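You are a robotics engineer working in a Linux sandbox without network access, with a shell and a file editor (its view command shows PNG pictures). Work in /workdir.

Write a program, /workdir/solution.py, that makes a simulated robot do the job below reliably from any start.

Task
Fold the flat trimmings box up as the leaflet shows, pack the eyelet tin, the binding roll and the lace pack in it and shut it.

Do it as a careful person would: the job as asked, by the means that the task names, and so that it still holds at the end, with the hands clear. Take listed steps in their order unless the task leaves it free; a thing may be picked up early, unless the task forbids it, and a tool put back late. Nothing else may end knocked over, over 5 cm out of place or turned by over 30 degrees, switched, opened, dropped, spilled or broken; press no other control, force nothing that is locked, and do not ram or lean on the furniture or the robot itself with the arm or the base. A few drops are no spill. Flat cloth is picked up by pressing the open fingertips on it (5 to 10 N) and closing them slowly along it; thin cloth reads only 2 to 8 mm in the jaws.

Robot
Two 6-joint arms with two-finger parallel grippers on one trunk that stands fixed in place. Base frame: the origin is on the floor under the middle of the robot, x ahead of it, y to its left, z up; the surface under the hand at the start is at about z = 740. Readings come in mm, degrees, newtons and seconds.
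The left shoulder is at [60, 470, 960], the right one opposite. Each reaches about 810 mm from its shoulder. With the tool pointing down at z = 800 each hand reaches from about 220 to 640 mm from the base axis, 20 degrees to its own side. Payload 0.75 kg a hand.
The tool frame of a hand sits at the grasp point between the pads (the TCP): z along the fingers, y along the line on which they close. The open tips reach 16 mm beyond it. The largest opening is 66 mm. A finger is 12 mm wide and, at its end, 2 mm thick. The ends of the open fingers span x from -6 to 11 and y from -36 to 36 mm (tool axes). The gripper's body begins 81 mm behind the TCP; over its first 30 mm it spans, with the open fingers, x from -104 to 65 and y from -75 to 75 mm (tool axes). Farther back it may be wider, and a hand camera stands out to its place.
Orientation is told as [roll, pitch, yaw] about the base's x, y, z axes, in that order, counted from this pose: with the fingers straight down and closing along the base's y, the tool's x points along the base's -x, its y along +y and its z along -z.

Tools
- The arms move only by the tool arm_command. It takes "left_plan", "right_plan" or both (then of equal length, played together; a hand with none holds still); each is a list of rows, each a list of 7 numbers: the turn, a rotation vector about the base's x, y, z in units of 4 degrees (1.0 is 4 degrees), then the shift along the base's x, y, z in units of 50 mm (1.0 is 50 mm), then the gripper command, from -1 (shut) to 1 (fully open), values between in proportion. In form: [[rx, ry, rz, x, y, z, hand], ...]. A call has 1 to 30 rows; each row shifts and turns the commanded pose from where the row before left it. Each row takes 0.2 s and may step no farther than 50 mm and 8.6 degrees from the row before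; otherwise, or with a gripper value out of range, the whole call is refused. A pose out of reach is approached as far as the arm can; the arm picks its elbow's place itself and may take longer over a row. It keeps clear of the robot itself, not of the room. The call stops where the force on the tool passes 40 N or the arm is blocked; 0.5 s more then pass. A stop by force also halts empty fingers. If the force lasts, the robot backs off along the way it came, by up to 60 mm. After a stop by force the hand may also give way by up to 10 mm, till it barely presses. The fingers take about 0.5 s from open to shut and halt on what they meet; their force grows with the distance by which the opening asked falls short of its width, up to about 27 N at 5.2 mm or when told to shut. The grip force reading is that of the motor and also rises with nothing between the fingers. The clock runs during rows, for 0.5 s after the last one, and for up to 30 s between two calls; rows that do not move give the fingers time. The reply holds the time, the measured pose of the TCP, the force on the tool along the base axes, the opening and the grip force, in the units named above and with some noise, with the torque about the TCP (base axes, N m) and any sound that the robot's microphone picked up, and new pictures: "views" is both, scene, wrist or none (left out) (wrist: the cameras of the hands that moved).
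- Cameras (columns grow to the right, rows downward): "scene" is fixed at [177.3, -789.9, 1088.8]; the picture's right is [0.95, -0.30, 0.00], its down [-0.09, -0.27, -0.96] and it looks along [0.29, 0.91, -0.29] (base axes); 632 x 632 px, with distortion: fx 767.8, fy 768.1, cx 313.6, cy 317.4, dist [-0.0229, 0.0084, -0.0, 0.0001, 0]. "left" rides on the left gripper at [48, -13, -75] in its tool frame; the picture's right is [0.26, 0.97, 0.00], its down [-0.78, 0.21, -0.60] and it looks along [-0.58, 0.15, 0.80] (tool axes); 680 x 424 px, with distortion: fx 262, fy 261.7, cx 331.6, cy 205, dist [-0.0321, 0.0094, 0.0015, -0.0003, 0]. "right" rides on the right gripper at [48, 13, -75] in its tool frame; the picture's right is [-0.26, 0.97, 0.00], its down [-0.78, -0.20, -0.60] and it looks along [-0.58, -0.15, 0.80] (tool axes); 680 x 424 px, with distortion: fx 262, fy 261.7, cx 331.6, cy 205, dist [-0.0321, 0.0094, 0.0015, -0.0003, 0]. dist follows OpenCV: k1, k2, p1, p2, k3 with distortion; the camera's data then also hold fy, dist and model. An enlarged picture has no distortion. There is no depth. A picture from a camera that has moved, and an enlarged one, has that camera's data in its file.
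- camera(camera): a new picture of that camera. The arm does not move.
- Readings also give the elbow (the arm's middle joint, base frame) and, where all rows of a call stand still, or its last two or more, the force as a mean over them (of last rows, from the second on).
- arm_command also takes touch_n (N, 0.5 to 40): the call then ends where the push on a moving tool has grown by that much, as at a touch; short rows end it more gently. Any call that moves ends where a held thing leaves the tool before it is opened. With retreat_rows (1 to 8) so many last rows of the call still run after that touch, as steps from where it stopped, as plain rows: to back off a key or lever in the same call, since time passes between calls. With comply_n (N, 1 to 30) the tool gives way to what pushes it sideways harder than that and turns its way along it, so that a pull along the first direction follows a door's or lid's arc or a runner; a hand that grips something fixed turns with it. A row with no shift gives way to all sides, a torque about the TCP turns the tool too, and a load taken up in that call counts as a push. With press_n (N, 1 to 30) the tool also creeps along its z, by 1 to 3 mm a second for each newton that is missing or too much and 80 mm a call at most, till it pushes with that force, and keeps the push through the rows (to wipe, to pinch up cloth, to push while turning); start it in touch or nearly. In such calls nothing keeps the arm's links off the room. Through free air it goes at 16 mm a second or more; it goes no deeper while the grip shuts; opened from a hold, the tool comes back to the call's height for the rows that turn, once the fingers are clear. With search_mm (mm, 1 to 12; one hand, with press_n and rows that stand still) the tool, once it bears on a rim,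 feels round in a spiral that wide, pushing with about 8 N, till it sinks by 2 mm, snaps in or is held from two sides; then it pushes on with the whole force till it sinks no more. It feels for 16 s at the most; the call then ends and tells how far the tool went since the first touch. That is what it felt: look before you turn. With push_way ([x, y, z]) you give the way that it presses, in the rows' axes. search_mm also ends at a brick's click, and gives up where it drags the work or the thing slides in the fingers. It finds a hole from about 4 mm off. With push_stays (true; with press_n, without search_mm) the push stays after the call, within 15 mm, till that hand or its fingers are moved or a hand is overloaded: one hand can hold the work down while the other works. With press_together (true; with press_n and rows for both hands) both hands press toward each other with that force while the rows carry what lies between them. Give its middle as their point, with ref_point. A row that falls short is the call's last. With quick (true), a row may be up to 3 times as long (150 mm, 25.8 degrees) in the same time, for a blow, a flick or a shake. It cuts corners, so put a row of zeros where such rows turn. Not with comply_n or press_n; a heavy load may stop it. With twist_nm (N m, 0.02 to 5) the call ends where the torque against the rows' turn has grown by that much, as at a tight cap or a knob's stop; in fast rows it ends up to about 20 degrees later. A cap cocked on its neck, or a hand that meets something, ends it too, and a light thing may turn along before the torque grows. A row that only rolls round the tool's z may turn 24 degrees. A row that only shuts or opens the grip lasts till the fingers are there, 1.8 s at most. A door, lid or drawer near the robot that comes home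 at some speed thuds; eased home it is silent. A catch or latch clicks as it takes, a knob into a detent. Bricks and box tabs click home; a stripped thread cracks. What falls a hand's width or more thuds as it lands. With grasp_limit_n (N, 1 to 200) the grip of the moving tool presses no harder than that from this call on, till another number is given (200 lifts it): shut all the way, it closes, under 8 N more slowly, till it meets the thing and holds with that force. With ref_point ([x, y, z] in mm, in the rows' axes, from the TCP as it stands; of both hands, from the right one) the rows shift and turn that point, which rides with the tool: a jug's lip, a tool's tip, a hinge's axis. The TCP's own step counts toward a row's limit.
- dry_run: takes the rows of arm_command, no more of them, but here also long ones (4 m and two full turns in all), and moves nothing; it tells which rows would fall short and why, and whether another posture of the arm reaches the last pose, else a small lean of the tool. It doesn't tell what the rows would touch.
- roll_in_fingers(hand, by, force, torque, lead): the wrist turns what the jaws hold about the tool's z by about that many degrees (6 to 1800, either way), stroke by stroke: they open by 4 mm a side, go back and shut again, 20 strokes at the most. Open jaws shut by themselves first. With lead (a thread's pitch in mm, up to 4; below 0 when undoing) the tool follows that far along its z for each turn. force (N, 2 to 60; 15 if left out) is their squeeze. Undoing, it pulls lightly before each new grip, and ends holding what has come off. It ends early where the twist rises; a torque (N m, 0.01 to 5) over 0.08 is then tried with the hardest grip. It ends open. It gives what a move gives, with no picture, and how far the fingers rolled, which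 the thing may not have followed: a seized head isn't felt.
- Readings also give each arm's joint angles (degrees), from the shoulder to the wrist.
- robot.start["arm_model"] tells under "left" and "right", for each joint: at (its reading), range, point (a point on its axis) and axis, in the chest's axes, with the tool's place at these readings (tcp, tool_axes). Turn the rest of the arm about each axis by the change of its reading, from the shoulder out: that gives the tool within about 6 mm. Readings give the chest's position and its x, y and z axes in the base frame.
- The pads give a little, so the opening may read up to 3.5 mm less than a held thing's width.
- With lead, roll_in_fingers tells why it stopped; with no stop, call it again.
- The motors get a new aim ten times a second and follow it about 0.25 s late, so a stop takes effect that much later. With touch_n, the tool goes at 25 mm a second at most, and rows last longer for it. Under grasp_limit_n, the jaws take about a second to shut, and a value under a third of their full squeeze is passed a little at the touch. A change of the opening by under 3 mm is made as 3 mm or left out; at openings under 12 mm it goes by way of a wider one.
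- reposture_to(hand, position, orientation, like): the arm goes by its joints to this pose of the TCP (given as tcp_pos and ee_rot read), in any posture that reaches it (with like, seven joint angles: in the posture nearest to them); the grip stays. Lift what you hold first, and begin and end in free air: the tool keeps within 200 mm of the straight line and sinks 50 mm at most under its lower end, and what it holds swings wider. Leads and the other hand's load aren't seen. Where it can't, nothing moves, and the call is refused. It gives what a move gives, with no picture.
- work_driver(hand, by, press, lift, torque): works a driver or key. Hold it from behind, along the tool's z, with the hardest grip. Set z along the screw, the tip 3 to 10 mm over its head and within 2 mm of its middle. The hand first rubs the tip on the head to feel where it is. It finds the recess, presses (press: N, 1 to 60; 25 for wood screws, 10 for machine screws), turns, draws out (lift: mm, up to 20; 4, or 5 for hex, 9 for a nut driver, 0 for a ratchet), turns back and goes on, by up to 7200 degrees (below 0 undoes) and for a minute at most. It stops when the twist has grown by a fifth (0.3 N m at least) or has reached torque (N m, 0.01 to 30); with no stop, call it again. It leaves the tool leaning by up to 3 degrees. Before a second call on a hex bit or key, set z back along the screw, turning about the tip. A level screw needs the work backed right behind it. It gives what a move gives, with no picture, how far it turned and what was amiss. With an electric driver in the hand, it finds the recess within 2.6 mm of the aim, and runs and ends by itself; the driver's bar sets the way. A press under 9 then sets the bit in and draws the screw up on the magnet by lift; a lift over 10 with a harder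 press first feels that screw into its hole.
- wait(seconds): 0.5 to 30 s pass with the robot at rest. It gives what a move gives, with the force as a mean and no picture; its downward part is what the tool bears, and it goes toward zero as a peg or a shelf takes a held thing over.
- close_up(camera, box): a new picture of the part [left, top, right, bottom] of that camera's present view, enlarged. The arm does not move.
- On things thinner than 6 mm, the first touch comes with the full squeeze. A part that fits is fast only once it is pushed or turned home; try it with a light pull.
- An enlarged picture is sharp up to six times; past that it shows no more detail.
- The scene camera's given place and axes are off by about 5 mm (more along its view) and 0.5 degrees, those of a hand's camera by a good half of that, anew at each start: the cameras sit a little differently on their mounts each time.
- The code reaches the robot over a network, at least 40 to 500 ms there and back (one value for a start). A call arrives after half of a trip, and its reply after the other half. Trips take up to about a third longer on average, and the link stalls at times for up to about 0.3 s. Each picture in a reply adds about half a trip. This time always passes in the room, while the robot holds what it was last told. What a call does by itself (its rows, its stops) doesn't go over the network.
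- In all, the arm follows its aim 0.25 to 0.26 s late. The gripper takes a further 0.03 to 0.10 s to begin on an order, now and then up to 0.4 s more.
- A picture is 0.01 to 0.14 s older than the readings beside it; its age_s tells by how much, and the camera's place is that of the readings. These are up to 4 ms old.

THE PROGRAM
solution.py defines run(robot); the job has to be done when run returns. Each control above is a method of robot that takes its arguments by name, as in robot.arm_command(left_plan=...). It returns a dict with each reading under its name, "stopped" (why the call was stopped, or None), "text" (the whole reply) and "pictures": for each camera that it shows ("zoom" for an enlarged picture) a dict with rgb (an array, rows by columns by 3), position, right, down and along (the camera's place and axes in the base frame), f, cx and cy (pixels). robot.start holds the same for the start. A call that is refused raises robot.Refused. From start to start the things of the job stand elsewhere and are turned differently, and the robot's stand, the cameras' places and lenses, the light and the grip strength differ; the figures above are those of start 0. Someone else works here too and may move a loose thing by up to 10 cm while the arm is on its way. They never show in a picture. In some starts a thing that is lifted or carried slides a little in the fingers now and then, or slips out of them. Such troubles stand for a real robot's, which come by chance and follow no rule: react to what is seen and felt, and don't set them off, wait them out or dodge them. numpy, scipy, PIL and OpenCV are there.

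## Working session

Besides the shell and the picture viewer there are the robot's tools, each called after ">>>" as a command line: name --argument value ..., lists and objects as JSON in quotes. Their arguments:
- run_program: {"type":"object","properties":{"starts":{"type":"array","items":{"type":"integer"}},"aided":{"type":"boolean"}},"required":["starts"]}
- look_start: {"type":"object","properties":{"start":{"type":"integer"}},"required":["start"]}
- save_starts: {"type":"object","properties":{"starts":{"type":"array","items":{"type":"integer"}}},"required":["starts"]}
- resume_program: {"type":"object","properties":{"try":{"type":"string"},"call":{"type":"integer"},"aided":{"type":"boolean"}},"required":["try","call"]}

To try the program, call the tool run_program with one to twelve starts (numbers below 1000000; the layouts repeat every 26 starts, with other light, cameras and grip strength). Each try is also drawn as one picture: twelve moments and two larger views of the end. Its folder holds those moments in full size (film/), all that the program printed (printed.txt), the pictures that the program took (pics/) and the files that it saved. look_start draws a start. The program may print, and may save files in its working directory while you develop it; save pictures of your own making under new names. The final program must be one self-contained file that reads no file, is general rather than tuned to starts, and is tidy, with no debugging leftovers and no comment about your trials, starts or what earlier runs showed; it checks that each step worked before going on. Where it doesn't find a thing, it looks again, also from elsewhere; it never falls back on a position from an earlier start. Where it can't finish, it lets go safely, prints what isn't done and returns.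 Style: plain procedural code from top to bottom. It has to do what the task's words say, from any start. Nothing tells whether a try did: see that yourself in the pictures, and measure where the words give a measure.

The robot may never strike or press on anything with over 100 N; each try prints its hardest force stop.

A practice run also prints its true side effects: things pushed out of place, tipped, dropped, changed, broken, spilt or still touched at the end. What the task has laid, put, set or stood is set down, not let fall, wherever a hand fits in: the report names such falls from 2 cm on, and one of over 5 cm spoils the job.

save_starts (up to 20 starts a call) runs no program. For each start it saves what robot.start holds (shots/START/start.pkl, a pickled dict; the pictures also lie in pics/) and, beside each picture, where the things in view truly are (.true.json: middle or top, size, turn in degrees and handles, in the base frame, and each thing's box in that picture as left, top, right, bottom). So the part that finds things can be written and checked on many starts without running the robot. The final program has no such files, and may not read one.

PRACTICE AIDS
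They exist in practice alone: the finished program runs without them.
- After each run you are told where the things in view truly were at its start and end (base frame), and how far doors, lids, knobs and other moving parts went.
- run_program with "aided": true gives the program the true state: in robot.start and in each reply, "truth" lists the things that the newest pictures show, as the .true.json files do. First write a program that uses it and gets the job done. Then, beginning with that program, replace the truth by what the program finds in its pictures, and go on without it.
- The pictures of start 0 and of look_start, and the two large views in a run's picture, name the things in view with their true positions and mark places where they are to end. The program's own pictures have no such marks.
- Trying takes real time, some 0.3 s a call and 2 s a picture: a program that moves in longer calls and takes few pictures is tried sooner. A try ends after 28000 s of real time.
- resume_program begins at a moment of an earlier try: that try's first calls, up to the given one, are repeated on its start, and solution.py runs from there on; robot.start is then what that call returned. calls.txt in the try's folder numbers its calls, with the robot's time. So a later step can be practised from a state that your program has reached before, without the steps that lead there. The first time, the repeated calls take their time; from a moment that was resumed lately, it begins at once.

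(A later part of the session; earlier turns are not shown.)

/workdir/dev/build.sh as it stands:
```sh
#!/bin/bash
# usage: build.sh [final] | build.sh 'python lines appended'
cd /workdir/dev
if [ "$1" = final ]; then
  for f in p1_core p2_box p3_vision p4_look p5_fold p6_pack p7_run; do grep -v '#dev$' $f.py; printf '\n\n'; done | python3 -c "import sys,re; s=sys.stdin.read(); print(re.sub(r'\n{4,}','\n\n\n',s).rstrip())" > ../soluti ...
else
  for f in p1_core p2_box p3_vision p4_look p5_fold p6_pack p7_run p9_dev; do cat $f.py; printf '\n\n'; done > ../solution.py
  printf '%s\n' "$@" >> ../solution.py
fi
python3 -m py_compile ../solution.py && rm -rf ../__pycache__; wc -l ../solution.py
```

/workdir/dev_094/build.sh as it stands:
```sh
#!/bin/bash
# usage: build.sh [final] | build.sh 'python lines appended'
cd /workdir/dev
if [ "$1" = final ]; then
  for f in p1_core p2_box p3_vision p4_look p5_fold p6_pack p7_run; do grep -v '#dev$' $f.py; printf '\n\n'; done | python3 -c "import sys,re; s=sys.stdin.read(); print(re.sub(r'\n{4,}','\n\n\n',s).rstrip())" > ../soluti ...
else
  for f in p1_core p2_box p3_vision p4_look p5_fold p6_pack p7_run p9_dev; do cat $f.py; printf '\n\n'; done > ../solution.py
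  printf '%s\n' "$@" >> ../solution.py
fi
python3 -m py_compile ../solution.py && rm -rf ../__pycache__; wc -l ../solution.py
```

```bash
cd /workdir/dev; cat ../runs/103_start2/log.txt | cut -c1-170
```

```text
0 resume 094_start2 640 1291.4 1291.4
640 == shut the lid
648 r swing [ 2 111 139] [ 2 150 100] err [2 0 1] g 55.3 bw=71 l=4 fl=58 nwg=97 fwg=95 [430 33 151]
651 r swing [ 1 70 114] [ 1 116 68] err [1 0 0] g 65.0 bw=88 l=6 fl=58 nwg=97 fwg=95 [430 33 151]
654 r swing [1 56 93] [ 0 102 47] err [1 0 0] g 65.0 bw=91 l=14 fl=58 nwg=97 fwg=95 [430 33 151]
656 r swing [1 42 88] [1 90 44] err [1 0 0] g 65.0 bw=91 l=32 fl=58 nwg=97 fwg=95 [431 33 151]
659 r swing [1 25 82] [1 79 46] err [1 -1 0] g 65.0 bw=91 l=52 fl=58 nwg=97 fwg=95 [431 34 151]
662 r swing [1 15 73] [1 71 40] err [1 -2 1] g 64.4 bw=91 l=62 fl=56 nwg=97 fwg=95 [432 35 151]
668 see agree 0.90 [431.5 38.1 151.8] [-0.5 3.1 0.8] bw=91 l=64 nbe=85/90 fbe=82/90
668 TROUBLE abort
676 see agree 0.78 [453. 72.5 151.3] [-1. 3.5 0.3] bw=50 l=36 fl=78/53
676 == shut the lid
679 == move the box
692 see agree 0.80 [421.4 26.2 149.9] [-0.6 3.2 0.9] fl=83/53
701 r swing [3 75 58] [ 3 100 33] err [3 1 -2] g 36.1 bw=77 l=39 fl=53 nwg=96 fwg=95 [422 23 149]
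704 r swing [3 57 55] [3 82 30] err [3 2 -2] g 35.9 bw=91 l=56 fl=53 nwg=96 fwg=95 [422 23 149]
707 r swing [2 35 65] [2 77 35] err [2 -1 0] g 51.4 bw=91 l=60 fl=53 nwg=96 fwg=95 [422 23 149]
710 r swing [1 17 73] [2 73 40] err [1 0 1] g 64.6 bw=91 l=62 fl=53 nwg=96 fwg=95 [423 24 149]
716 see agree 0.89 [423.4 29. 149.7] [-0.6 3. 0.7] bw=91 l=66 fl=52 fbe=84/90
721 l 51.8 0.2 [-2 -74 84] [-1 -48 110] err [-2 1 -1] g 36.8 bw=90 l=68 fl=52 nwg=96 fwg=95 [424 26 149]
723 l 63.8 0.5 [-1 -72 80] [ 0 -46 106] err [-1 0 0] g 36.8 bw=90 l=68 fl=60 nwg=96 fwg=95 [424 26 149]
725 l 75.8 1.2 [ 1 -69 77] [ 1 -43 103] err [1 -1 2] g 36.8 bw=90 l=68 fl=67 nwg=96 fwg=95 [424 26 149]
727 l 87.8 1.7 [ 1 -65 73] [ 1 -38 99] err [1 -1 1] g 37.0 bw=90 l=70 fl=78 nwg=96 fwg=95 [423 26 149]
729 l 99.8 1.7 [-2 -56 68] [-2 -30 95] err [-2 3 -1] g 37.0 bw=86 l=76 fl=86 nwg=96 fwg=95 [421 23 150]
731 l 111.8 2.0 [ 0 -53 70] [ 0 -27 96] err [0 0 1] g 37.0 bw=85 l=77 fl=86 nwg=96 fwg=95 [420 23 150]
733 l 122 2.7 [ 2 -51 69] [ 2 -25 95] err [2 -3 1] g 37.0 bw=85 l=78 fl=91 nwg=96 fwg=95 [420 23 150]
735 l down 69.3 [ 0 -48 65] [ 0 -30 84] err [0 -3 -1] g 26.3 bw=86 l=80 fl=98 nwg=96 fwg=95 [418 22 151]
737 l down 73.0 [-1 -49 56] [-1 -30 75] err [-1 -2 -2] g 26.5 bw=86 l=84 fl=99 nwg=96 fwg=94 [417 22 151]
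739 l down 76.8 [-1 -49 50] [-1 -30 68] err [-1 -1 -2] g 26.5 bw=86 l=87 fl=99 nwg=96 fwg=94 [417 21 151]
741 l off flap 30 [-3 -55 50] [-3 -28 66] err [-2 2 -2] g 31.3 bw=86 l=87 fl=90 nwg=96 fwg=94 [418 22 151]
743 l off flap 15 [-3 -70 55] [-3 -30 66] err [-2 0 -3] g 41.4 bw=86 l=86 fl=90 nwg=96 fwg=94 [421 30 150]
745 l off flap -3 [-3 -79 68] [-3 -29 65] err [-2 1 -3] g 50.4 bw=86 l=86 fl=90 nwg=96 fwg=94 [421 30 150]
749 l pressed [ 0 -79 50] [ 0 -28 47] err [1 2 0] g 50.4 bw=87 l=95 fl=85 nwg=96 fwg=94 [421 30 150]
757 doubts (near back ear)
757 see agree 0.81 [420.1 33.3 151. ] [-0.9 3.3 1. ] l=88/95 fl=87 nbe=112 fbe=84/90
757 flush 2419.2
```

```bash
cd /workdir/dev && ./build.sh 'CAP=2600; VERBOSE={3:1,7:1}' && python3 fake.py '[0,2]' q; rm -rf ../dev_104; cp -r ../dev ../dev_104
```

```text
2057 ../solution.py
0 1 | mtb choose ((left 1 25 1)) 5.3 | ftfsu choose ((1 35 -1) (-10 -45 90)) 2.9 | mtb choose (R) 3.8 | mtb choose (R) 3.8 | rtbw choose (-1 20 1) 3.5 | ptbr choose (30 0 1 -25.0 65.0) 3.0 | ptbr choose (30 0 1 -25.0 65.0) 3.0 The box is folded, packed and shut.
2 -1 | mtb choose ((right 1 25 1)) 5.3 | ftfsu choose ((1 35 -1) (-10 -45 90)) 2.9 | mtb choose (R) 3.8 | mtb choose (R) 3.8 | rtbw choose (-1 20 1) 3.5 The box is folded, packed and shut.
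```

>>> run_program --starts '[27,28,30,31,32,33,35,36,37,38,40,41]' --aided true

```text
start 27: the program ran to its end; ended at 1474 s after 815 calls; force stops 1, the hardest at 40 N; side effects: none; picture: runs/104_start27/film.png
truly, at the start (base frame, mm): flat trimmings box middle [468.0, 48.0, 741.0], turned -175.0 degrees; eyelet tin middle [398.0, 343.0, 748.0], turned -143.0 degrees; flat trimmings box inside top [468.0, 47.0, 743.0], turned -175.0 degrees; binding roll middle [467.0, 263.0, 748.0], turned -171.0 degrees; lace pack middle [529.0, -277.0, 748.0], turned 28.0 degrees; flat trimmings box right back ear middle [363.0, -50.0, 741.0], turned to 0.0 degrees (shut 90.0, open 0.0); flat trimmings box right side middle [355.0, 39.0, 741.0], turned to 0.0 degrees (shut 90.0, open 0.0); flat trimmings box right lid wing middle [380.0, -138.0, 741.0], turned to 0.0 degrees (shut 90.0, open 0.0); flat trimmings box back wall middle [476.0, -42.0, 741.0], turned to -0.0 degrees (shut 90.0, open 0.0); flat trimmings box inner wall middle [457.0, 188.0, 741.0], turned to 0.0 degrees (shut 90.0, open 0.0); flat trimmings box wall top middle [459.0, 164.0, 741.0], turned to -0.0 degrees (shut 90.0, open 0.0); flat trimmings box right front ear middle [348.0, 132.0, 741.0], turned to -0.0 degrees (shut 90.0, open 0.0); flat trimmings box lid middle [482.0, -127.0, 741.0], turned to -0.0 degrees (shut 90.0, open 0.0); flat trimmings box front wall middle [461.0, 139.0, 741.0], turned to -0.0 degrees (shut 90.0, open 0.0); flat trimmings box lid flap middle [489.0, -208.0, 741.0], turned to 0.0 degrees (shut 90.0, open 0.0); flat trimmings box left front ear middle [573.0, 150.0, 741.0], turned to -0.0 degrees (shut 90.0, open 0.0)
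truly, at the end (base frame, mm): flat trimmings box middle [422.0, 41.0, 741.0], turned 152.0 degrees; eyelet tin middle [459.0, 36.0, 751.0], turned -142.0 degrees; flat trimmings box inside top [422.0, 40.0, 743.0], turned 152.0 degrees; binding roll middle [402.0, 77.0, 751.0], turned -173.0 degrees; lace pack middle [410.0, 10.0, 751.0], turned -31.0 degrees; flat trimmings box left back ear middle [450.0, -49.0, 763.0], turned to 89.5 degrees (shut 90.0, open 0.0); flat trimmings box right front ear middle [397.0, 130.0, 763.0], turned to 89.5 degrees (shut 90.0, open 0.0); flat trimmings box wall top middle [454.0, 99.0, 785.0], turned to 85.2 degrees (shut 90.0, open 0.0); flat trimmings box back wall middle [389.0, -21.0, 763.0], turned to 87.2 degrees (shut 90.0, open 0.0); flat trimmings box front wall middle [455.0, 102.0, 763.0], turned to 89.3 degrees (shut 90.0, open 0.0); flat trimmings box inner wall middle [452.0, 96.0, 764.0], turned to 93.8 degrees (shut 90.0, open 0.0); flat trimmings box lid flap middle [450.0, 92.0, 764.0], turned to 85.3 degrees (shut 90.0, open 0.0); flat trimmings box lid middle [419.0, 35.0, 783.0], turned to 94.3 degrees (shut 90.0, open 0.0); flat trimmings box left lid wing middle [496.0, -4.0, 767.0], turned to 94.2 degrees (shut 90.0, open 0.0); flat trimmings box right side middle [342.0, 85.0, 763.0], turned to 89.4 degrees (shut 90.0, open 0.0); flat trimmings box right lid wing middle [344.0, 78.0, 767.0], turned to 91.8 degrees (shut 90.0, open 0.0)
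truly, parts that move: flat trimmings box right back ear turns from 90 (shut) to 0 (open) degrees: 0 at the start, -24.2 to 147.9 on the way, 89.5 at the end; flat trimmings box right side turns from 90 (shut) to 0 (open) degrees: 0 at the start, 0 to 144.7 on the way, 89.4 at the end; flat trimmings box right lid wing turns from 90 (shut) to 0 (open) degrees: 0 at the start, 0 to 160.3 on the way, 91.8 at the end; flat trimmings box back wall turns from 90 (shut) to 0 (open) degrees: -0 at the start, -0.4 to 90.7 on the way, 87.2 at the end; flat trimmings box inner wall turns from 90 (shut) to 0 (open) degrees: 0 at the start, -7.7 to 109.4 on the way, 93.8 at the end; flat trimmings box wall top turns from 90 (shut) to 0 (open) degrees: -0 at the start, -0 to 98.2 on the way, 85.2 at the end; flat trimmings box right front ear turns from 90 (shut) to 0 (open) degrees: -0 at the start, -24.2 to 148.9 on the way, 89.5 at the end; flat trimmings box lid turns from 90 (shut) to 0 (open) degrees: -0 at the start, -0.5 to 94.3 on the way, 94.3 at the end
lock the front wall: stopped in row 2 (right hand): the force on the tool passed its limit at 40 N (the readings are from after the stop) (hand on the other arm); the commanded pose is now the measured one
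The box is folded, packed and shut.

start 28: the program ran to its end; ended at 1521 s after 848 calls; force stops 2, the hardest at 40 N; side effects: none; picture: runs/104_start28/film.png
truly, at the start (base frame, mm): flat trimmings box middle [368.0, 9.0, 741.0], turned 159.0 degrees; eyelet tin middle [617.0, 252.0, 748.0], turned -89.0 degrees; flat trimmings box inside top [368.0, 7.0, 743.0], turned 159.0 degrees; binding roll middle [412.0, 291.0, 748.0], turned 39.0 degrees; lace pack middle [406.0, -317.0, 748.0], turned -149.0 degrees; flat trimmings box right front ear middle [296.0, 136.0, 741.0], turned to -0.0 degrees (shut 90.0, open 0.0); flat trimmings box inner wall middle [419.0, 139.0, 741.0], turned to 0.0 degrees (shut 90.0, open 0.0); flat trimmings box lid middle [305.0, -156.0, 741.0], turned to -0.0 degrees (shut 90.0, open 0.0); flat trimmings box back wall middle [336.0, -76.0, 741.0], turned to -0.0 degrees (shut 90.0, open 0.0); flat trimmings box wall top middle [410.0, 116.0, 741.0], turned to -0.0 degrees (shut 90.0, open 0.0); flat trimmings box front wall middle [401.0, 93.0, 741.0], turned to -0.0 degrees (shut 90.0, open 0.0); flat trimmings box left lid wing middle [400.0, -196.0, 741.0], turned to 0.0 degrees (shut 90.0, open 0.0); flat trimmings box left back ear middle [441.0, -116.0, 741.0], turned to 0.0 degrees (shut 90.0, open 0.0); flat trimmings box right lid wing middle [208.0, -121.0, 741.0], turned to 0.0 degrees (shut 90.0, open 0.0); flat trimmings box lid flap middle [275.0, -231.0, 741.0], turned to 0.0 degrees (shut 90.0, open 0.0); flat trimmings box right back ear middle [230.0, -35.0, 741.0], turned to 0.0 degrees (shut 90.0, open 0.0)
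truly, at the end (base frame, mm): flat trimmings box middle [421.0, 49.0, 741.0], turned 150.0 degrees; eyelet tin middle [617.0, 252.0, 748.0], turned -89.0 degrees; flat trimmings box inside top [420.0, 48.0, 743.0], turned 150.0 degrees; binding roll middle [412.0, 291.0, 748.0], turned 39.0 degrees; lace pack middle [399.0, -5.0, 768.0], turned -50.0 degrees; flat trimmings box lid flap middle [304.0, -151.0, 819.0], turned to 57.9 degrees (shut 90.0, open 0.0); flat trimmings box left lid wing middle [411.0, -137.0, 796.0], turned to 94.4 degrees (shut 90.0, open 0.0); flat trimmings box right front ear middle [398.0, 139.0, 764.0], turned to 89.5 degrees (shut 90.0, open 0.0); flat trimmings box wall top middle [454.0, 107.0, 785.0], turned to 85.3 degrees (shut 90.0, open 0.0); flat trimmings box right side middle [342.0, 96.0, 763.0], turned to 88.8 degrees (shut 90.0, open 0.0); flat trimmings box front wall middle [456.0, 109.0, 763.0], turned to 89.3 degrees (shut 90.0, open 0.0); flat trimmings box inner wall middle [452.0, 103.0, 764.0], turned to 93.7 degrees (shut 90.0, open 0.0); flat trimmings box lid middle [336.0, -97.0, 780.0], turned to -1.1 degrees (shut 90.0, open 0.0); flat trimmings box right back ear middle [328.0, 25.0, 763.0], turned to 85.0 degrees (shut 90.0, open 0.0); flat trimmings box right lid wing middle [263.0, -51.0, 796.0], turned to 94.3 degrees (shut 90.0, open 0.0); flat trimmings box left back ear middle [444.0, -45.0, 763.0], turned to 79.2 degrees (shut 90.0, open 0.0)
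truly, parts that move: flat trimmings box right front ear turns from 90 (shut) to 0 (open) degrees: -0 at the start, -20.8 to 151.4 on the way, 89.5 at the end; flat trimmings box inner wall turns from 90 (shut) to 0 (open) degrees: 0 at the start, -3.1 to 109.2 on the way, 93.7 at the end; flat trimmings box lid turns from 90 (shut) to 0 (open) degrees: -0 at the start, -1.1 to 11.2 on the way, -1.1 at the end; flat trimmings box back wall turns from 90 (shut) to 0 (open) degrees: -0 at the start, -0.4 to 90.6 on the way, 21.5 at the end; flat trimmings box wall top turns from 90 (shut) to 0 (open) degrees: -0 at the start, -0 to 98.2 on the way, 85.3 at the end; flat trimmings box front wall turns from 90 (shut) to 0 (open) degrees: -0 at the start, -1.3 to 90.8 on the way, 89.3 at the end; flat trimmings box left lid wing turns from 90 (shut) to 0 (open) degrees: 0 at the start, 0 to 163.9 on the way, 94.4 at the end; flat trimmings box left back ear turns from 90 (shut) to 0 (open) degrees: 0 at the start, -10.7 to 147.1 on the way, 79.2 at the end
lock the front wall: stopped in row 1 (left hand): the force on the tool passed its limit at 40 N (the readings are from after the stop); the commanded pose is now the measured one
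pack the lace pack: stopped in row 2 (right hand): the force on the tool passed its limit at 40 N (the readings are from after the stop); the commanded pose is now the measured one
pack the lace pack: the lace pack doesn't stay put
pack the lace pack: the lace pack doesn't stay put
pack the lace pack: the lace pack doesn't stay put
pack the lace pack: the lace pack doesn't stay put
Stopped: could not pack the lace pack. Not done: packing, shutting.

start 30: the program ran to its end; ended at 1392 s after 766 calls; force stops 1, the hardest at 40 N; side effects: none; picture: runs/104_start30/film.png
truly, at the start (base frame, mm): flat trimmings box middle [416.0, 110.0, 741.0], turned -150.0 degrees; eyelet tin middle [353.0, 347.0, 748.0], turned -18.0 degrees; flat trimmings box inside top [417.0, 109.0, 743.0], turned -150.0 degrees; binding roll middle [553.0, 292.0, 748.0], turned -115.0 degrees; lace pack middle [410.0, -364.0, 748.0], turned -176.0 degrees; flat trimmings box inner wall middle [347.0, 232.0, 741.0], turned to 0.0 degrees (shut 90.0, open 0.0); flat trimmings box wall top middle [359.0, 211.0, 741.0], turned to -0.0 degrees (shut 90.0, open 0.0); flat trimmings box front wall middle [371.0, 189.0, 741.0], turned to -0.0 degrees (shut 90.0, open 0.0); flat trimmings box left front ear middle [468.0, 247.0, 741.0], turned to -0.0 degrees (shut 90.0, open 0.0); flat trimmings box right back ear middle [363.0, -24.0, 741.0], turned to 0.0 degrees (shut 90.0, open 0.0); flat trimmings box right side middle [318.0, 54.0, 741.0], turned to 0.0 degrees (shut 90.0, open 0.0); flat trimmings box right lid wing middle [415.0, -96.0, 741.0], turned to 0.0 degrees (shut 90.0, open 0.0); flat trimmings box right front ear middle [272.0, 135.0, 741.0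], turned to -0.0 degrees (shut 90.0, open 0.0); flat trimmings box left side middle [515.0, 166.0, 741.0], turned to 0.0 degrees (shut 90.0, open 0.0); flat trimmings box back wall middle [461.0, 31.0, 741.0], turned to -0.0 degrees (shut 90.0, open 0.0); flat trimmings box lid middle [504.0, -43.0, 741.0], turned to 0.0 degrees (shut 90.0, open 0.0)
truly, at the end (base frame, mm): flat trimmings box middle [417.0, 36.0, 741.0], turned 152.0 degrees; eyelet tin middle [453.0, 30.0, 751.0], turned -16.0 degrees; flat trimmings box inside top [416.0, 34.0, 743.0], turned 152.0 degrees; binding roll middle [397.0, 70.0, 751.0], turned -115.0 degrees; lace pack middle [409.0, 2.0, 751.0], turned -26.0 degrees; flat trimmings box left back ear middle [445.0, -54.0, 763.0], turned to 89.5 degrees (shut 90.0, open 0.0); flat trimmings box right front ear middle [392.0, 125.0, 763.0], turned to 89.5 degrees (shut 90.0, open 0.0); flat trimmings box wall top middle [449.0, 94.0, 785.0], turned to 83.7 degrees (shut 90.0, open 0.0); flat trimmings box back wall middle [384.0, -26.0, 763.0], turned to 87.1 degrees (shut 90.0, open 0.0); flat trimmings box front wall middle [450.0, 97.0, 763.0], turned to 89.3 degrees (shut 90.0, open 0.0); flat trimmings box inner wall middle [447.0, 91.0, 764.0], turned to 95.3 degrees (shut 90.0, open 0.0); flat trimmings box lid flap middle [445.0, 87.0, 765.0], turned to 85.8 degrees (shut 90.0, open 0.0); flat trimmings box lid middle [414.0, 30.0, 783.0], turned to 93.8 degrees (shut 90.0, open 0.0); flat trimmings box left lid wing middle [490.0, -9.0, 767.0], turned to 95.2 degrees (shut 90.0, open 0.0); flat trimmings box right lid wing middle [338.0, 73.0, 767.0], turned to 90.3 degrees (shut 90.0, open 0.0); flat trimmings box right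 side middle [336.0, 79.0, 763.0], turned to 89.3 degrees (shut 90.0, open 0.0)
truly, parts that move: flat trimmings box inner wall turns from 90 (shut) to 0 (open) degrees: 0 at the start, -5.9 to 110.3 on the way, 95.3 at the end; flat trimmings box wall top turns from 90 (shut) to 0 (open) degrees: -0 at the start, -0 to 110.2 on the way, 83.7 at the end; flat trimmings box front wall turns from 90 (shut) to 0 (open) degrees: -0 at the start, -0.2 to 91 on the way, 89.3 at the end; flat trimmings box left front ear turns from 90 (shut) to 0 (open) degrees: -0 at the start, -5.7 to 148.1 on the way, 89.5 at the end; flat trimmings box right back ear turns from 90 (shut) to 0 (open) degrees: 0 at the start, -20.1 to 152.7 on the way, 89.5 at the end; flat trimmings box right side turns from 90 (shut) to 0 (open) degrees: 0 at the start, 0 to 143.2 on the way, 89.3 at the end; flat trimmings box right lid wing turns from 90 (shut) to 0 (open) degrees: 0 at the start, 0 to 158.1 on the way, 90.3 at the end; flat trimmings box right front ear turns from 90 (shut) to 0 (open) degrees: -0 at the start, -20.1 to 150.2 on the way, 89.5 at the end
lock the front wall: stopped in row 2 (left hand): the force on the tool passed its limit at 40 N (the readings are from after the stop); the commanded pose is now the measured one
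The box is folded, packed and shut.

start 31: the program ran to its end; ended at 1846 s after 1033 calls; force stops 1, the hardest at 40 N; side effects: none; picture: runs/104_start31/film.png
truly, at the start (base frame, mm): flat trimmings box middle [447.0, 36.0, 741.0], turned -164.0 degrees; eyelet tin middle [424.0, 238.0, 748.0], turned 51.0 degrees; flat trimmings box inside top [447.0, 34.0, 743.0], turned -164.0 degrees; binding roll middle [542.0, 286.0, 748.0], turned 19.0 degrees; lace pack middle [494.0, -308.0, 748.0], turned 47.0 degrees; flat trimmings box right back ear middle [363.0, -82.0, 741.0], turned to 0.0 degrees (shut 90.0, open 0.0); flat trimmings box inner wall middle [409.0, 170.0, 741.0], turned to 0.0 degrees (shut 90.0, open 0.0); flat trimmings box right side middle [338.0, 5.0, 741.0], turned to 0.0 degrees (shut 90.0, open 0.0); flat trimmings box wall top middle [415.0, 147.0, 741.0], turned to -0.0 degrees (shut 90.0, open 0.0); flat trimmings box front wall middle [422.0, 123.0, 741.0], turned to -0.0 degrees (shut 90.0, open 0.0); flat trimmings box right lid wing middle [396.0, -165.0, 741.0], turned to 0.0 degrees (shut 90.0, open 0.0); flat trimmings box right front ear middle [313.0, 94.0, 741.0], turned to -0.0 degrees (shut 90.0, open 0.0); flat trimmings box back wall middle [471.0, -52.0, 741.0], turned to -0.0 degrees (shut 90.0, open 0.0); flat trimmings box left front ear middle [530.0, 156.0, 741.0], turned to -0.0 degrees (shut 90.0, open 0.0); flat trimmings box lid middle [495.0, -134.0, 741.0], turned to -0.0 degrees (shut 90.0, open 0.0); flat trimmings box left side middle [556.0, 66.0, 741.0], turned to 0.0 degrees (shut 90.0, open 0.0)
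truly, at the end (base frame, mm): flat trimmings box middle [434.0, 22.0, 741.0], turned 151.0 degrees; eyelet tin middle [477.0, 25.0, 751.0], turned 62.0 degrees; binding roll middle [418.0, 66.0, 751.0], turned 22.0 degrees; lace pack middle [422.0, -14.0, 751.0], turned -32.0 degrees; flat trimmings box lid flap middle [412.0, -18.0, 911.0], turned to 18.4 degrees (shut 90.0, open 0.0); flat trimmings box left lid wing middle [481.0, -72.0, 834.0], turned to 93.4 degrees (shut 90.0, open 0.0); flat trimmings box lid middle [398.0, -44.0, 837.0], turned to 55.7 degrees (shut 90.0, open 0.0); flat trimmings box left back ear middle [461.0, -70.0, 763.0], turned to 86.1 degrees (shut 90.0, open 0.0); flat trimmings box right lid wing middle [331.0, 11.0, 834.0], turned to 96.3 degrees (shut 90.0, open 0.0); flat trimmings box right front ear middle [409.0, 111.0, 763.0], turned to 89.5 degrees (shut 90.0, open 0.0); flat trimmings box back wall middle [394.0, -50.0, 759.0], turned to 52.3 degrees (shut 90.0, open 0.0); flat trimmings box wall top middle [466.0, 80.0, 785.0], turned to 88.4 degrees (shut 90.0, open 0.0); flat trimmings box front wall middle [468.0, 83.0, 763.0], turned to 89.3 degrees (shut 90.0, open 0.0); flat trimmings box inner wall middle [464.0, 76.0, 764.0], turned to 90.7 degrees (shut 90.0, open 0.0); flat trimmings box left side middle [515.0, -22.0, 763.0], turned to 89.0 degrees (shut 90.0, open 0.0); flat trimmings box right side middle [354.0, 66.0, 763.0], turned to 89.0 degrees (shut 90.0, open 0.0)
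truly, parts that move: flat trimmings box right back ear turns from 90 (shut) to 0 (open) degrees: 0 at the start, -23.9 to 147.1 on the way, 86.1 at the end; flat trimmings box inner wall turns from 90 (shut) to 0 (open) degrees: 0 at the start, -10.6 to 109.3 on the way, 90.7 at the end; flat trimmings box right side turns from 90 (shut) to 0 (open) degrees: 0 at the start, 0 to 144.7 on the way, 89 at the end; flat trimmings box wall top turns from 90 (shut) to 0 (open) degrees: -0 at the start, -0 to 99 on the way, 88.4 at the end; flat trimmings box front wall turns from 90 (shut) to 0 (open) degrees: -0 at the start, -0.2 to 90.9 on the way, 89.3 at the end; flat trimmings box right lid wing turns from 90 (shut) to 0 (open) degrees: 0 at the start, 0 to 170.6 on the way, 96.3 at the end; flat trimmings box right front ear turns from 90 (shut) to 0 (open) degrees: -0 at the start, -23.9 to 151.8 on the way, 89.5 at the end; flat trimmings box back wall turns from 90 (shut) to 0 (open) degrees: -0 at the start, -0.5 to 90.7 on the way, 52.3 at the end
put the lace pack aside: the lace pack was missed
fold the near wing up: stopped in row 3 (left hand): the force on the tool passed its limit at 40 N (the readings are from after the stop); the commanded pose is now the measured one
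Stopped: could not shut the lid. Not done: shutting.

start 32: the program ran to its end; ended at 1352 s after 728 calls; force stops 0; side effects: none; picture: runs/104_start32/film.png
truly, at the start (base frame, mm): flat trimmings box middle [407.0, 105.0, 741.0], turned 176.0 degrees; eyelet tin middle [625.0, 258.0, 748.0], turned -170.0 degrees; flat trimmings box inside top [407.0, 103.0, 743.0], turned 176.0 degrees; binding roll middle [557.0, 379.0, 748.0], turned -10.0 degrees; lace pack middle [448.0, -272.0, 748.0], turned -165.0 degrees; flat trimmings box lid middle [396.0, -71.0, 741.0], turned to -0.0 degrees (shut 90.0, open 0.0); flat trimmings box right lid wing middle [293.0, -67.0, 741.0], turned to 0.0 degrees (shut 90.0, open 0.0); flat trimmings box back wall middle [401.0, 14.0, 741.0], turned to -0.0 degrees (shut 90.0, open 0.0); flat trimmings box right back ear middle [289.0, 22.0, 741.0], turned to 0.0 degrees (shut 90.0, open 0.0); flat trimmings box lid flap middle [390.0, -152.0, 741.0], turned to 0.0 degrees (shut 90.0, open 0.0); flat trimmings box left lid wing middle [498.0, -81.0, 741.0], turned to 0.0 degrees (shut 90.0, open 0.0); flat trimmings box inner wall middle [417.0, 244.0, 741.0], turned to 0.0 degrees (shut 90.0, open 0.0); flat trimmings box right side middle [295.0, 112.0, 741.0], turned to 0.0 degrees (shut 90.0, open 0.0); flat trimmings box wall top middle [415.0, 220.0, 741.0], turned to -0.0 degrees (shut 90.0, open 0.0); flat trimmings box left back ear middle [514.0, 7.0, 741.0], turned to 0.0 degrees (shut 90.0, open 0.0); flat trimmings box front wall middle [414.0, 195.0, 741.0], turned to -0.0 degrees (shut 90.0, open 0.0)
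truly, at the end (base frame, mm): flat trimmings box middle [426.0, 43.0, 741.0], turned 153.0 degrees; flat trimmings box inside top [426.0, 41.0, 743.0], turned 153.0 degrees; binding roll middle [403.0, 77.0, 751.0], turned -8.0 degrees; lace pack middle [413.0, 10.0, 751.0], turned 148.0 degrees; flat trimmings box wall top middle [456.0, 102.0, 785.0], turned to 88.0 degrees (shut 90.0, open 0.0); flat trimmings box left back ear middle [457.0, -47.0, 763.0], turned to 89.5 degrees (shut 90.0, open 0.0); flat trimmings box front wall middle [457.0, 105.0, 763.0], turned to 89.3 degrees (shut 90.0, open 0.0); flat trimmings box inner wall middle [454.0, 98.0, 764.0], turned to 91.0 degrees (shut 90.0, open 0.0); flat trimmings box back wall middle [395.0, -20.0, 763.0], turned to 87.3 degrees (shut 90.0, open 0.0); flat trimmings box right side middle [344.0, 84.0, 763.0], turned to 89.5 degrees (shut 90.0, open 0.0); flat trimmings box right lid wing middle [348.0, 76.0, 766.0], turned to 97.0 degrees (shut 90.0, open 0.0); flat trimmings box lid middle [423.0, 36.0, 782.0], turned to 94.8 degrees (shut 90.0, open 0.0); flat trimmings box left lid wing middle [500.0, 0.0, 766.0], turned to 97.8 degrees (shut 90.0, open 0.0); flat trimmings box right back ear middle [337.0, 14.0, 763.0], turned to 89.5 degrees (shut 90.0, open 0.0); flat trimmings box left side middle [508.0, 1.0, 763.0], turned to 89.5 degrees (shut 90.0, open 0.0); leaflet middle [767.0, -53.0, 873.0], turned -107.0 degrees
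truly, parts that move: flat trimmings box lid turns from 90 (shut) to 0 (open) degrees: -0 at the start, -0.3 to 94.8 on the way, 94.8 at the end; flat trimmings box right lid wing turns from 90 (shut) to 0 (open) degrees: 0 at the start, 0 to 169.5 on the way, 97 at the end; flat trimmings box back wall turns from 90 (shut) to 0 (open) degrees: -0 at the start, -0.3 to 90.8 on the way, 87.3 at the end; flat trimmings box right back ear turns from 90 (shut) to 0 (open) degrees: 0 at the start, -22.8 to 153.3 on the way, 89.5 at the end; flat trimmings box lid flap turns from 90 (shut) to 0 (open) degrees: 0 at the start, 0 to 115.3 on the way, 84.7 at the end; flat trimmings box left lid wing turns from 90 (shut) to 0 (open) degrees: 0 at the start, 0 to 170.4 on the way, 97.8 at the end; flat trimmings box inner wall turns from 90 (shut) to 0 (open) degrees: 0 at the start, -3.7 to 108.8 on the way, 91 at the end; flat trimmings box right side turns from 90 (shut) to 0 (open) degrees: 0 at the start, 0 to 144.3 on the way, 89.5 at the end
The box is folded, packed and shut.

start 33: the program ran to its end; ended at 1437 s after 751 calls; force stops 0; side effects: none; picture: runs/104_start33/film.png
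truly, at the start (base frame, mm): flat trimmings box middle [485.0, -57.0, 741.0], turned 17.0 degrees; eyelet tin middle [415.0, 290.0, 748.0], turned -12.0 degrees; flat trimmings box inside top [485.0, -55.0, 743.0], turned 17.0 degrees; binding roll middle [636.0, 310.0, 748.0], turned -97.0 degrees; lace pack middle [358.0, -322.0, 748.0], turned 177.0 degrees; flat trimmings box left side middle [377.0, -90.0, 741.0], turned to 0.0 degrees (shut 90.0, open 0.0); flat trimmings box left back ear middle [351.0, -4.0, 741.0], turned to 0.0 degrees (shut 90.0, open 0.0); flat trimmings box left front ear middle [405.0, -179.0, 741.0], turned to -0.0 degrees (shut 90.0, open 0.0); flat trimmings box lid flap middle [409.0, 189.0, 741.0], turned to 0.0 degrees (shut 90.0, open 0.0); flat trimmings box lid middle [433.0, 112.0, 741.0], turned to 0.0 degrees (shut 90.0, open 0.0); flat trimmings box left lid wing middle [334.0, 84.0, 741.0], turned to 0.0 degrees (shut 90.0, open 0.0); flat trimmings box back wall middle [458.0, 30.0, 741.0], turned to -0.0 degrees (shut 90.0, open 0.0); flat trimmings box front wall middle [512.0, -143.0, 741.0], turned to -0.0 degrees (shut 90.0, open 0.0); flat trimmings box wall top middle [520.0, -167.0, 741.0], turned to -0.0 degrees (shut 90.0, open 0.0); flat trimmings box right lid wing middle [531.0, 145.0, 741.0], turned to 0.0 degrees (shut 90.0, open 0.0); flat trimmings box inner wall middle [527.0, -190.0, 741.0], turned to 0.0 degrees (shut 90.0, open 0.0)
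truly, at the end (base frame, mm): flat trimmings box middle [408.0, -33.0, 741.0], turned 25.0 degrees; flat trimmings box inside top [407.0, -31.0, 743.0], turned 25.0 degrees; binding roll middle [369.0, -24.0, 751.0], turned -114.0 degrees; flat trimmings box wall top middle [436.0, -92.0, 785.0], turned to 86.9 degrees (shut 90.0, open 0.0); flat trimmings box left front ear middle [377.0, -120.0, 763.0], turned to 89.5 degrees (shut 90.0, open 0.0); flat trimmings box back wall middle [378.0, 31.0, 763.0], turned to 87.2 degrees (shut 90.0, open 0.0); flat trimmings box front wall middle [437.0, -95.0, 763.0], turned to 89.3 degrees (shut 90.0, open 0.0); flat trimmings box inner wall middle [434.0, -89.0, 764.0], turned to 92.1 degrees (shut 90.0, open 0.0); flat trimmings box lid flap middle [432.0, -85.0, 765.0], turned to 85.5 degrees (shut 90.0, open 0.0); flat trimmings box left side middle [325.0, -72.0, 763.0], turned to 89.3 degrees (shut 90.0, open 0.0); flat trimmings box left lid wing middle [328.0, -65.0, 767.0], turned to 93.9 degrees (shut 90.0, open 0.0); flat trimmings box lid middle [405.0, -26.0, 783.0], turned to 94.0 degrees (shut 90.0, open 0.0); flat trimmings box right lid wing middle [483.0, 8.0, 767.0], turned to 95.2 degrees (shut 90.0, open 0.0); flat trimmings box right side middle [491.0, 6.0, 763.0], turned to 89.3 degrees (shut 90.0, open 0.0)
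truly, parts that move: flat trimmings box left side turns from 90 (shut) to 0 (open) degrees: 0 at the start, 0 to 141.6 on the way, 89.3 at the end; flat trimmings box left back ear turns from 90 (shut) to 0 (open) degrees: 0 at the start, -15.1 to 147.9 on the way, 89.3 at the end; flat trimmings box left front ear turns from 90 (shut) to 0 (open) degrees: -0 at the start, -15.1 to 149.8 on the way, 89.5 at the end; flat trimmings box lid flap turns from 90 (shut) to 0 (open) degrees: 0 at the start, 0 to 110.2 on the way, 85.5 at the end; flat trimmings box lid turns from 90 (shut) to 0 (open) degrees: 0 at the start, -0.4 to 94 on the way, 94 at the end; flat trimmings box left lid wing turns from 90 (shut) to 0 (open) degrees: 0 at the start, 0 to 163.8 on the way, 93.9 at the end; flat trimmings box back wall turns from 90 (shut) to 0 (open) degrees: -0 at the start, -0.4 to 90.6 on the way, 87.2 at the end; flat trimmings box front wall turns from 90 (shut) to 0 (open) degrees: -0 at the start, -0.2 to 91.2 on the way, 89.3 at the end
The box is folded, packed and shut.

start 35: the program ran to its end; ended at 1469 s after 766 calls; force stops 0; side effects: none; picture: runs/104_start35/film.png
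truly, at the start (base frame, mm): flat trimmings box middle [427.0, 142.0, 741.0], turned 179.0 degrees; eyelet tin middle [509.0, 352.0, 748.0], turned 152.0 degrees; flat trimmings box inside top [427.0, 140.0, 743.0], turned 179.0 degrees; binding roll middle [628.0, 211.0, 748.0], turned 14.0 degrees; lace pack middle [460.0, -325.0, 748.0], turned -2.0 degrees; flat trimmings box right lid wing middle [321.0, -36.0, 741.0], turned to 0.0 degrees (shut 90.0, open 0.0); flat trimmings box inner wall middle [428.0, 282.0, 741.0], turned to 0.0 degrees (shut 90.0, open 0.0); flat trimmings box wall top middle [428.0, 257.0, 741.0], turned to -0.0 degrees (shut 90.0, open 0.0); flat trimmings box lid middle [425.0, -34.0, 741.0], turned to 0.0 degrees (shut 90.0, open 0.0); flat trimmings box lid flap middle [424.0, -116.0, 741.0], turned to 0.0 degrees (shut 90.0, open 0.0); flat trimmings box front wall middle [428.0, 233.0, 741.0], turned to -0.0 degrees (shut 90.0, open 0.0); flat trimmings box right back ear middle [313.0, 53.0, 741.0], turned to 0.0 degrees (shut 90.0, open 0.0); flat trimmings box back wall middle [426.0, 51.0, 741.0], turned to -0.0 degrees (shut 90.0, open 0.0); flat trimmings box right front ear middle [315.0, 236.0, 741.0], turned to -0.0 degrees (shut 90.0, open 0.0); flat trimmings box left front ear middle [541.0, 233.0, 741.0], turned to -0.0 degrees (shut 90.0, open 0.0); flat trimmings box left lid wing middle [528.0, -38.0, 741.0], turned to 0.0 degrees (shut 90.0, open 0.0)
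truly, at the end (base frame, mm): flat trimmings box middle [433.0, 36.0, 741.0], turned 152.0 degrees; eyelet tin middle [471.0, 29.0, 751.0], turned 154.0 degrees; flat trimmings box inside top [433.0, 35.0, 743.0], turned 152.0 degrees; binding roll middle [413.0, 70.0, 751.0], turned 48.0 degrees; lace pack middle [417.0, 8.0, 751.0], turned 153.0 degrees; flat trimmings box left back ear middle [461.0, -53.0, 763.0], turned to 89.6 degrees (shut 90.0, open 0.0); flat trimmings box right front ear middle [408.0, 125.0, 763.0], turned to 89.5 degrees (shut 90.0, open 0.0); flat trimmings box wall top middle [465.0, 95.0, 785.0], turned to 87.1 degrees (shut 90.0, open 0.0); flat trimmings box back wall middle [400.0, -25.0, 763.0], turned to 87.3 degrees (shut 90.0, open 0.0); flat trimmings box front wall middle [466.0, 98.0, 763.0], turned to 89.3 degrees (shut 90.0, open 0.0); flat trimmings box inner wall middle [463.0, 91.0, 764.0], turned to 91.9 degrees (shut 90.0, open 0.0); flat trimmings box lid middle [430.0, 30.0, 781.0], turned to 95.6 degrees (shut 90.0, open 0.0); flat trimmings box left lid wing middle [506.0, -8.0, 765.0], turned to 96.1 degrees (shut 90.0, open 0.0); flat trimmings box left side middle [514.0, -7.0, 763.0], turned to 89.7 degrees (shut 90.0, open 0.0); flat trimmings box right side middle [353.0, 80.0, 763.0], turned to 89.7 degrees (shut 90.0, open 0.0); flat trimmings box right back ear middle [343.0, 10.0, 763.0], turned to 89.6 degrees (shut 90.0, open 0.0)
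truly, parts that move: flat trimmings box right lid wing turns from 90 (shut) to 0 (open) degrees: 0 at the start, 0 to 172 on the way, 99.9 at the end; flat trimmings box inner wall turns from 90 (shut) to 0 (open) degrees: 0 at the start, -10.1 to 109.8 on the way, 91.9 at the end; flat trimmings box wall top turns from 90 (shut) to 0 (open) degrees: -0 at the start, -0 to 103.8 on the way, 87.1 at the end; flat trimmings box lid turns from 90 (shut) to 0 (open) degrees: 0 at the start, -0.3 to 95.6 on the way, 95.6 at the end; flat trimmings box lid flap turns from 90 (shut) to 0 (open) degrees: 0 at the start, 0 to 119.2 on the way, 83.9 at the end; flat trimmings box front wall turns from 90 (shut) to 0 (open) degrees: -0 at the start, -0.2 to 90 on the way, 89.3 at the end; flat trimmings box right back ear turns from 90 (shut) to 0 (open) degrees: 0 at the start, -22.7 to 153.5 on the way, 89.6 at the end; flat trimmings box back wall turns from 90 (shut) to 0 (open) degrees: -0 at the start, -0.4 to 90.7 on the way, 87.3 at the end
The box is folded, packed and shut.

start 36: the program ran to its end; ended at 1824 s after 818 calls; force stops 2, the hardest at 40 N; side effects: none; picture: runs/104_start36/film.png
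truly, at the start (base frame, mm): flat trimmings box middle [420.0, 31.0, 741.0], turned -166.0 degrees; eyelet tin middle [458.0, 246.0, 748.0], turned 118.0 degrees; flat trimmings box inside top [420.0, 29.0, 743.0], turned -166.0 degrees; binding roll middle [609.0, 140.0, 748.0], turned -27.0 degrees; lace pack middle [509.0, -344.0, 748.0], turned 142.0 degrees; flat trimmings box right lid wing middle [363.0, -167.0, 741.0], turned to 0.0 degrees (shut 90.0, open 0.0); flat trimmings box right back ear middle [332.0, -83.0, 741.0], turned to 0.0 degrees (shut 90.0, open 0.0); flat trimmings box lid middle [462.0, -140.0, 741.0], turned to 0.0 degrees (shut 90.0, open 0.0); flat trimmings box right side middle [310.0, 4.0, 741.0], turned to 0.0 degrees (shut 90.0, open 0.0); flat trimmings box back wall middle [441.0, -57.0, 741.0], turned to -0.0 degrees (shut 90.0, open 0.0); flat trimmings box inner wall middle [386.0, 167.0, 741.0], turned to 0.0 degrees (shut 90.0, open 0.0); flat trimmings box right front ear middle [288.0, 94.0, 741.0], turned to -0.0 degrees (shut 90.0, open 0.0); flat trimmings box wall top middle [392.0, 143.0, 741.0], turned to -0.0 degrees (shut 90.0, open 0.0); flat trimmings box front wall middle [398.0, 119.0, 741.0], turned to -0.0 degrees (shut 90.0, open 0.0); flat trimmings box lid flap middle [481.0, -219.0, 741.0], turned to 0.0 degrees (shut 90.0, open 0.0); flat trimmings box left front ear middle [507.0, 148.0, 741.0], turned to -0.0 degrees (shut 90.0, open 0.0)
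truly, at the end (base frame, mm): flat trimmings box middle [417.0, 32.0, 741.0], turned 153.0 degrees; eyelet tin middle [454.0, 30.0, 751.0], turned 124.0 degrees; flat trimmings box inside top [416.0, 31.0, 743.0], turned 153.0 degrees; binding roll middle [395.0, 68.0, 751.0], turned -8.0 degrees; lace pack middle [403.0, 3.0, 751.0], turned 153.0 degrees; flat trimmings box wall top middle [447.0, 91.0, 785.0], turned to 89.3 degrees (shut 90.0, open 0.0); flat trimmings box back wall middle [385.0, -30.0, 763.0], turned to 87.3 degrees (shut 90.0, open 0.0); flat trimmings box front wall middle [449.0, 94.0, 763.0], turned to 89.3 degrees (shut 90.0, open 0.0); flat trimmings box inner wall middle [445.0, 88.0, 763.0], turned to 89.7 degrees (shut 90.0, open 0.0); flat trimmings box lid middle [414.0, 26.0, 782.0], turned to 94.7 degrees (shut 90.0, open 0.0); flat trimmings box left lid wing middle [490.0, -11.0, 766.0], turned to 98.4 degrees (shut 90.0, open 0.0); flat trimmings box right side middle [335.0, 74.0, 763.0], turned to 89.5 degrees (shut 90.0, open 0.0); flat trimmings box left side middle [499.0, -10.0, 763.0], turned to 89.5 degrees (shut 90.0, open 0.0); flat trimmings box right lid wing middle [339.0, 66.0, 766.0], turned to 98.0 degrees (shut 90.0, open 0.0); flat trimmings box right back ear middle [327.0, 4.0, 763.0], turned to 89.5 degrees (shut 90.0, open 0.0); leaflet middle [770.0, -141.0, 873.0], turned -95.0 degrees
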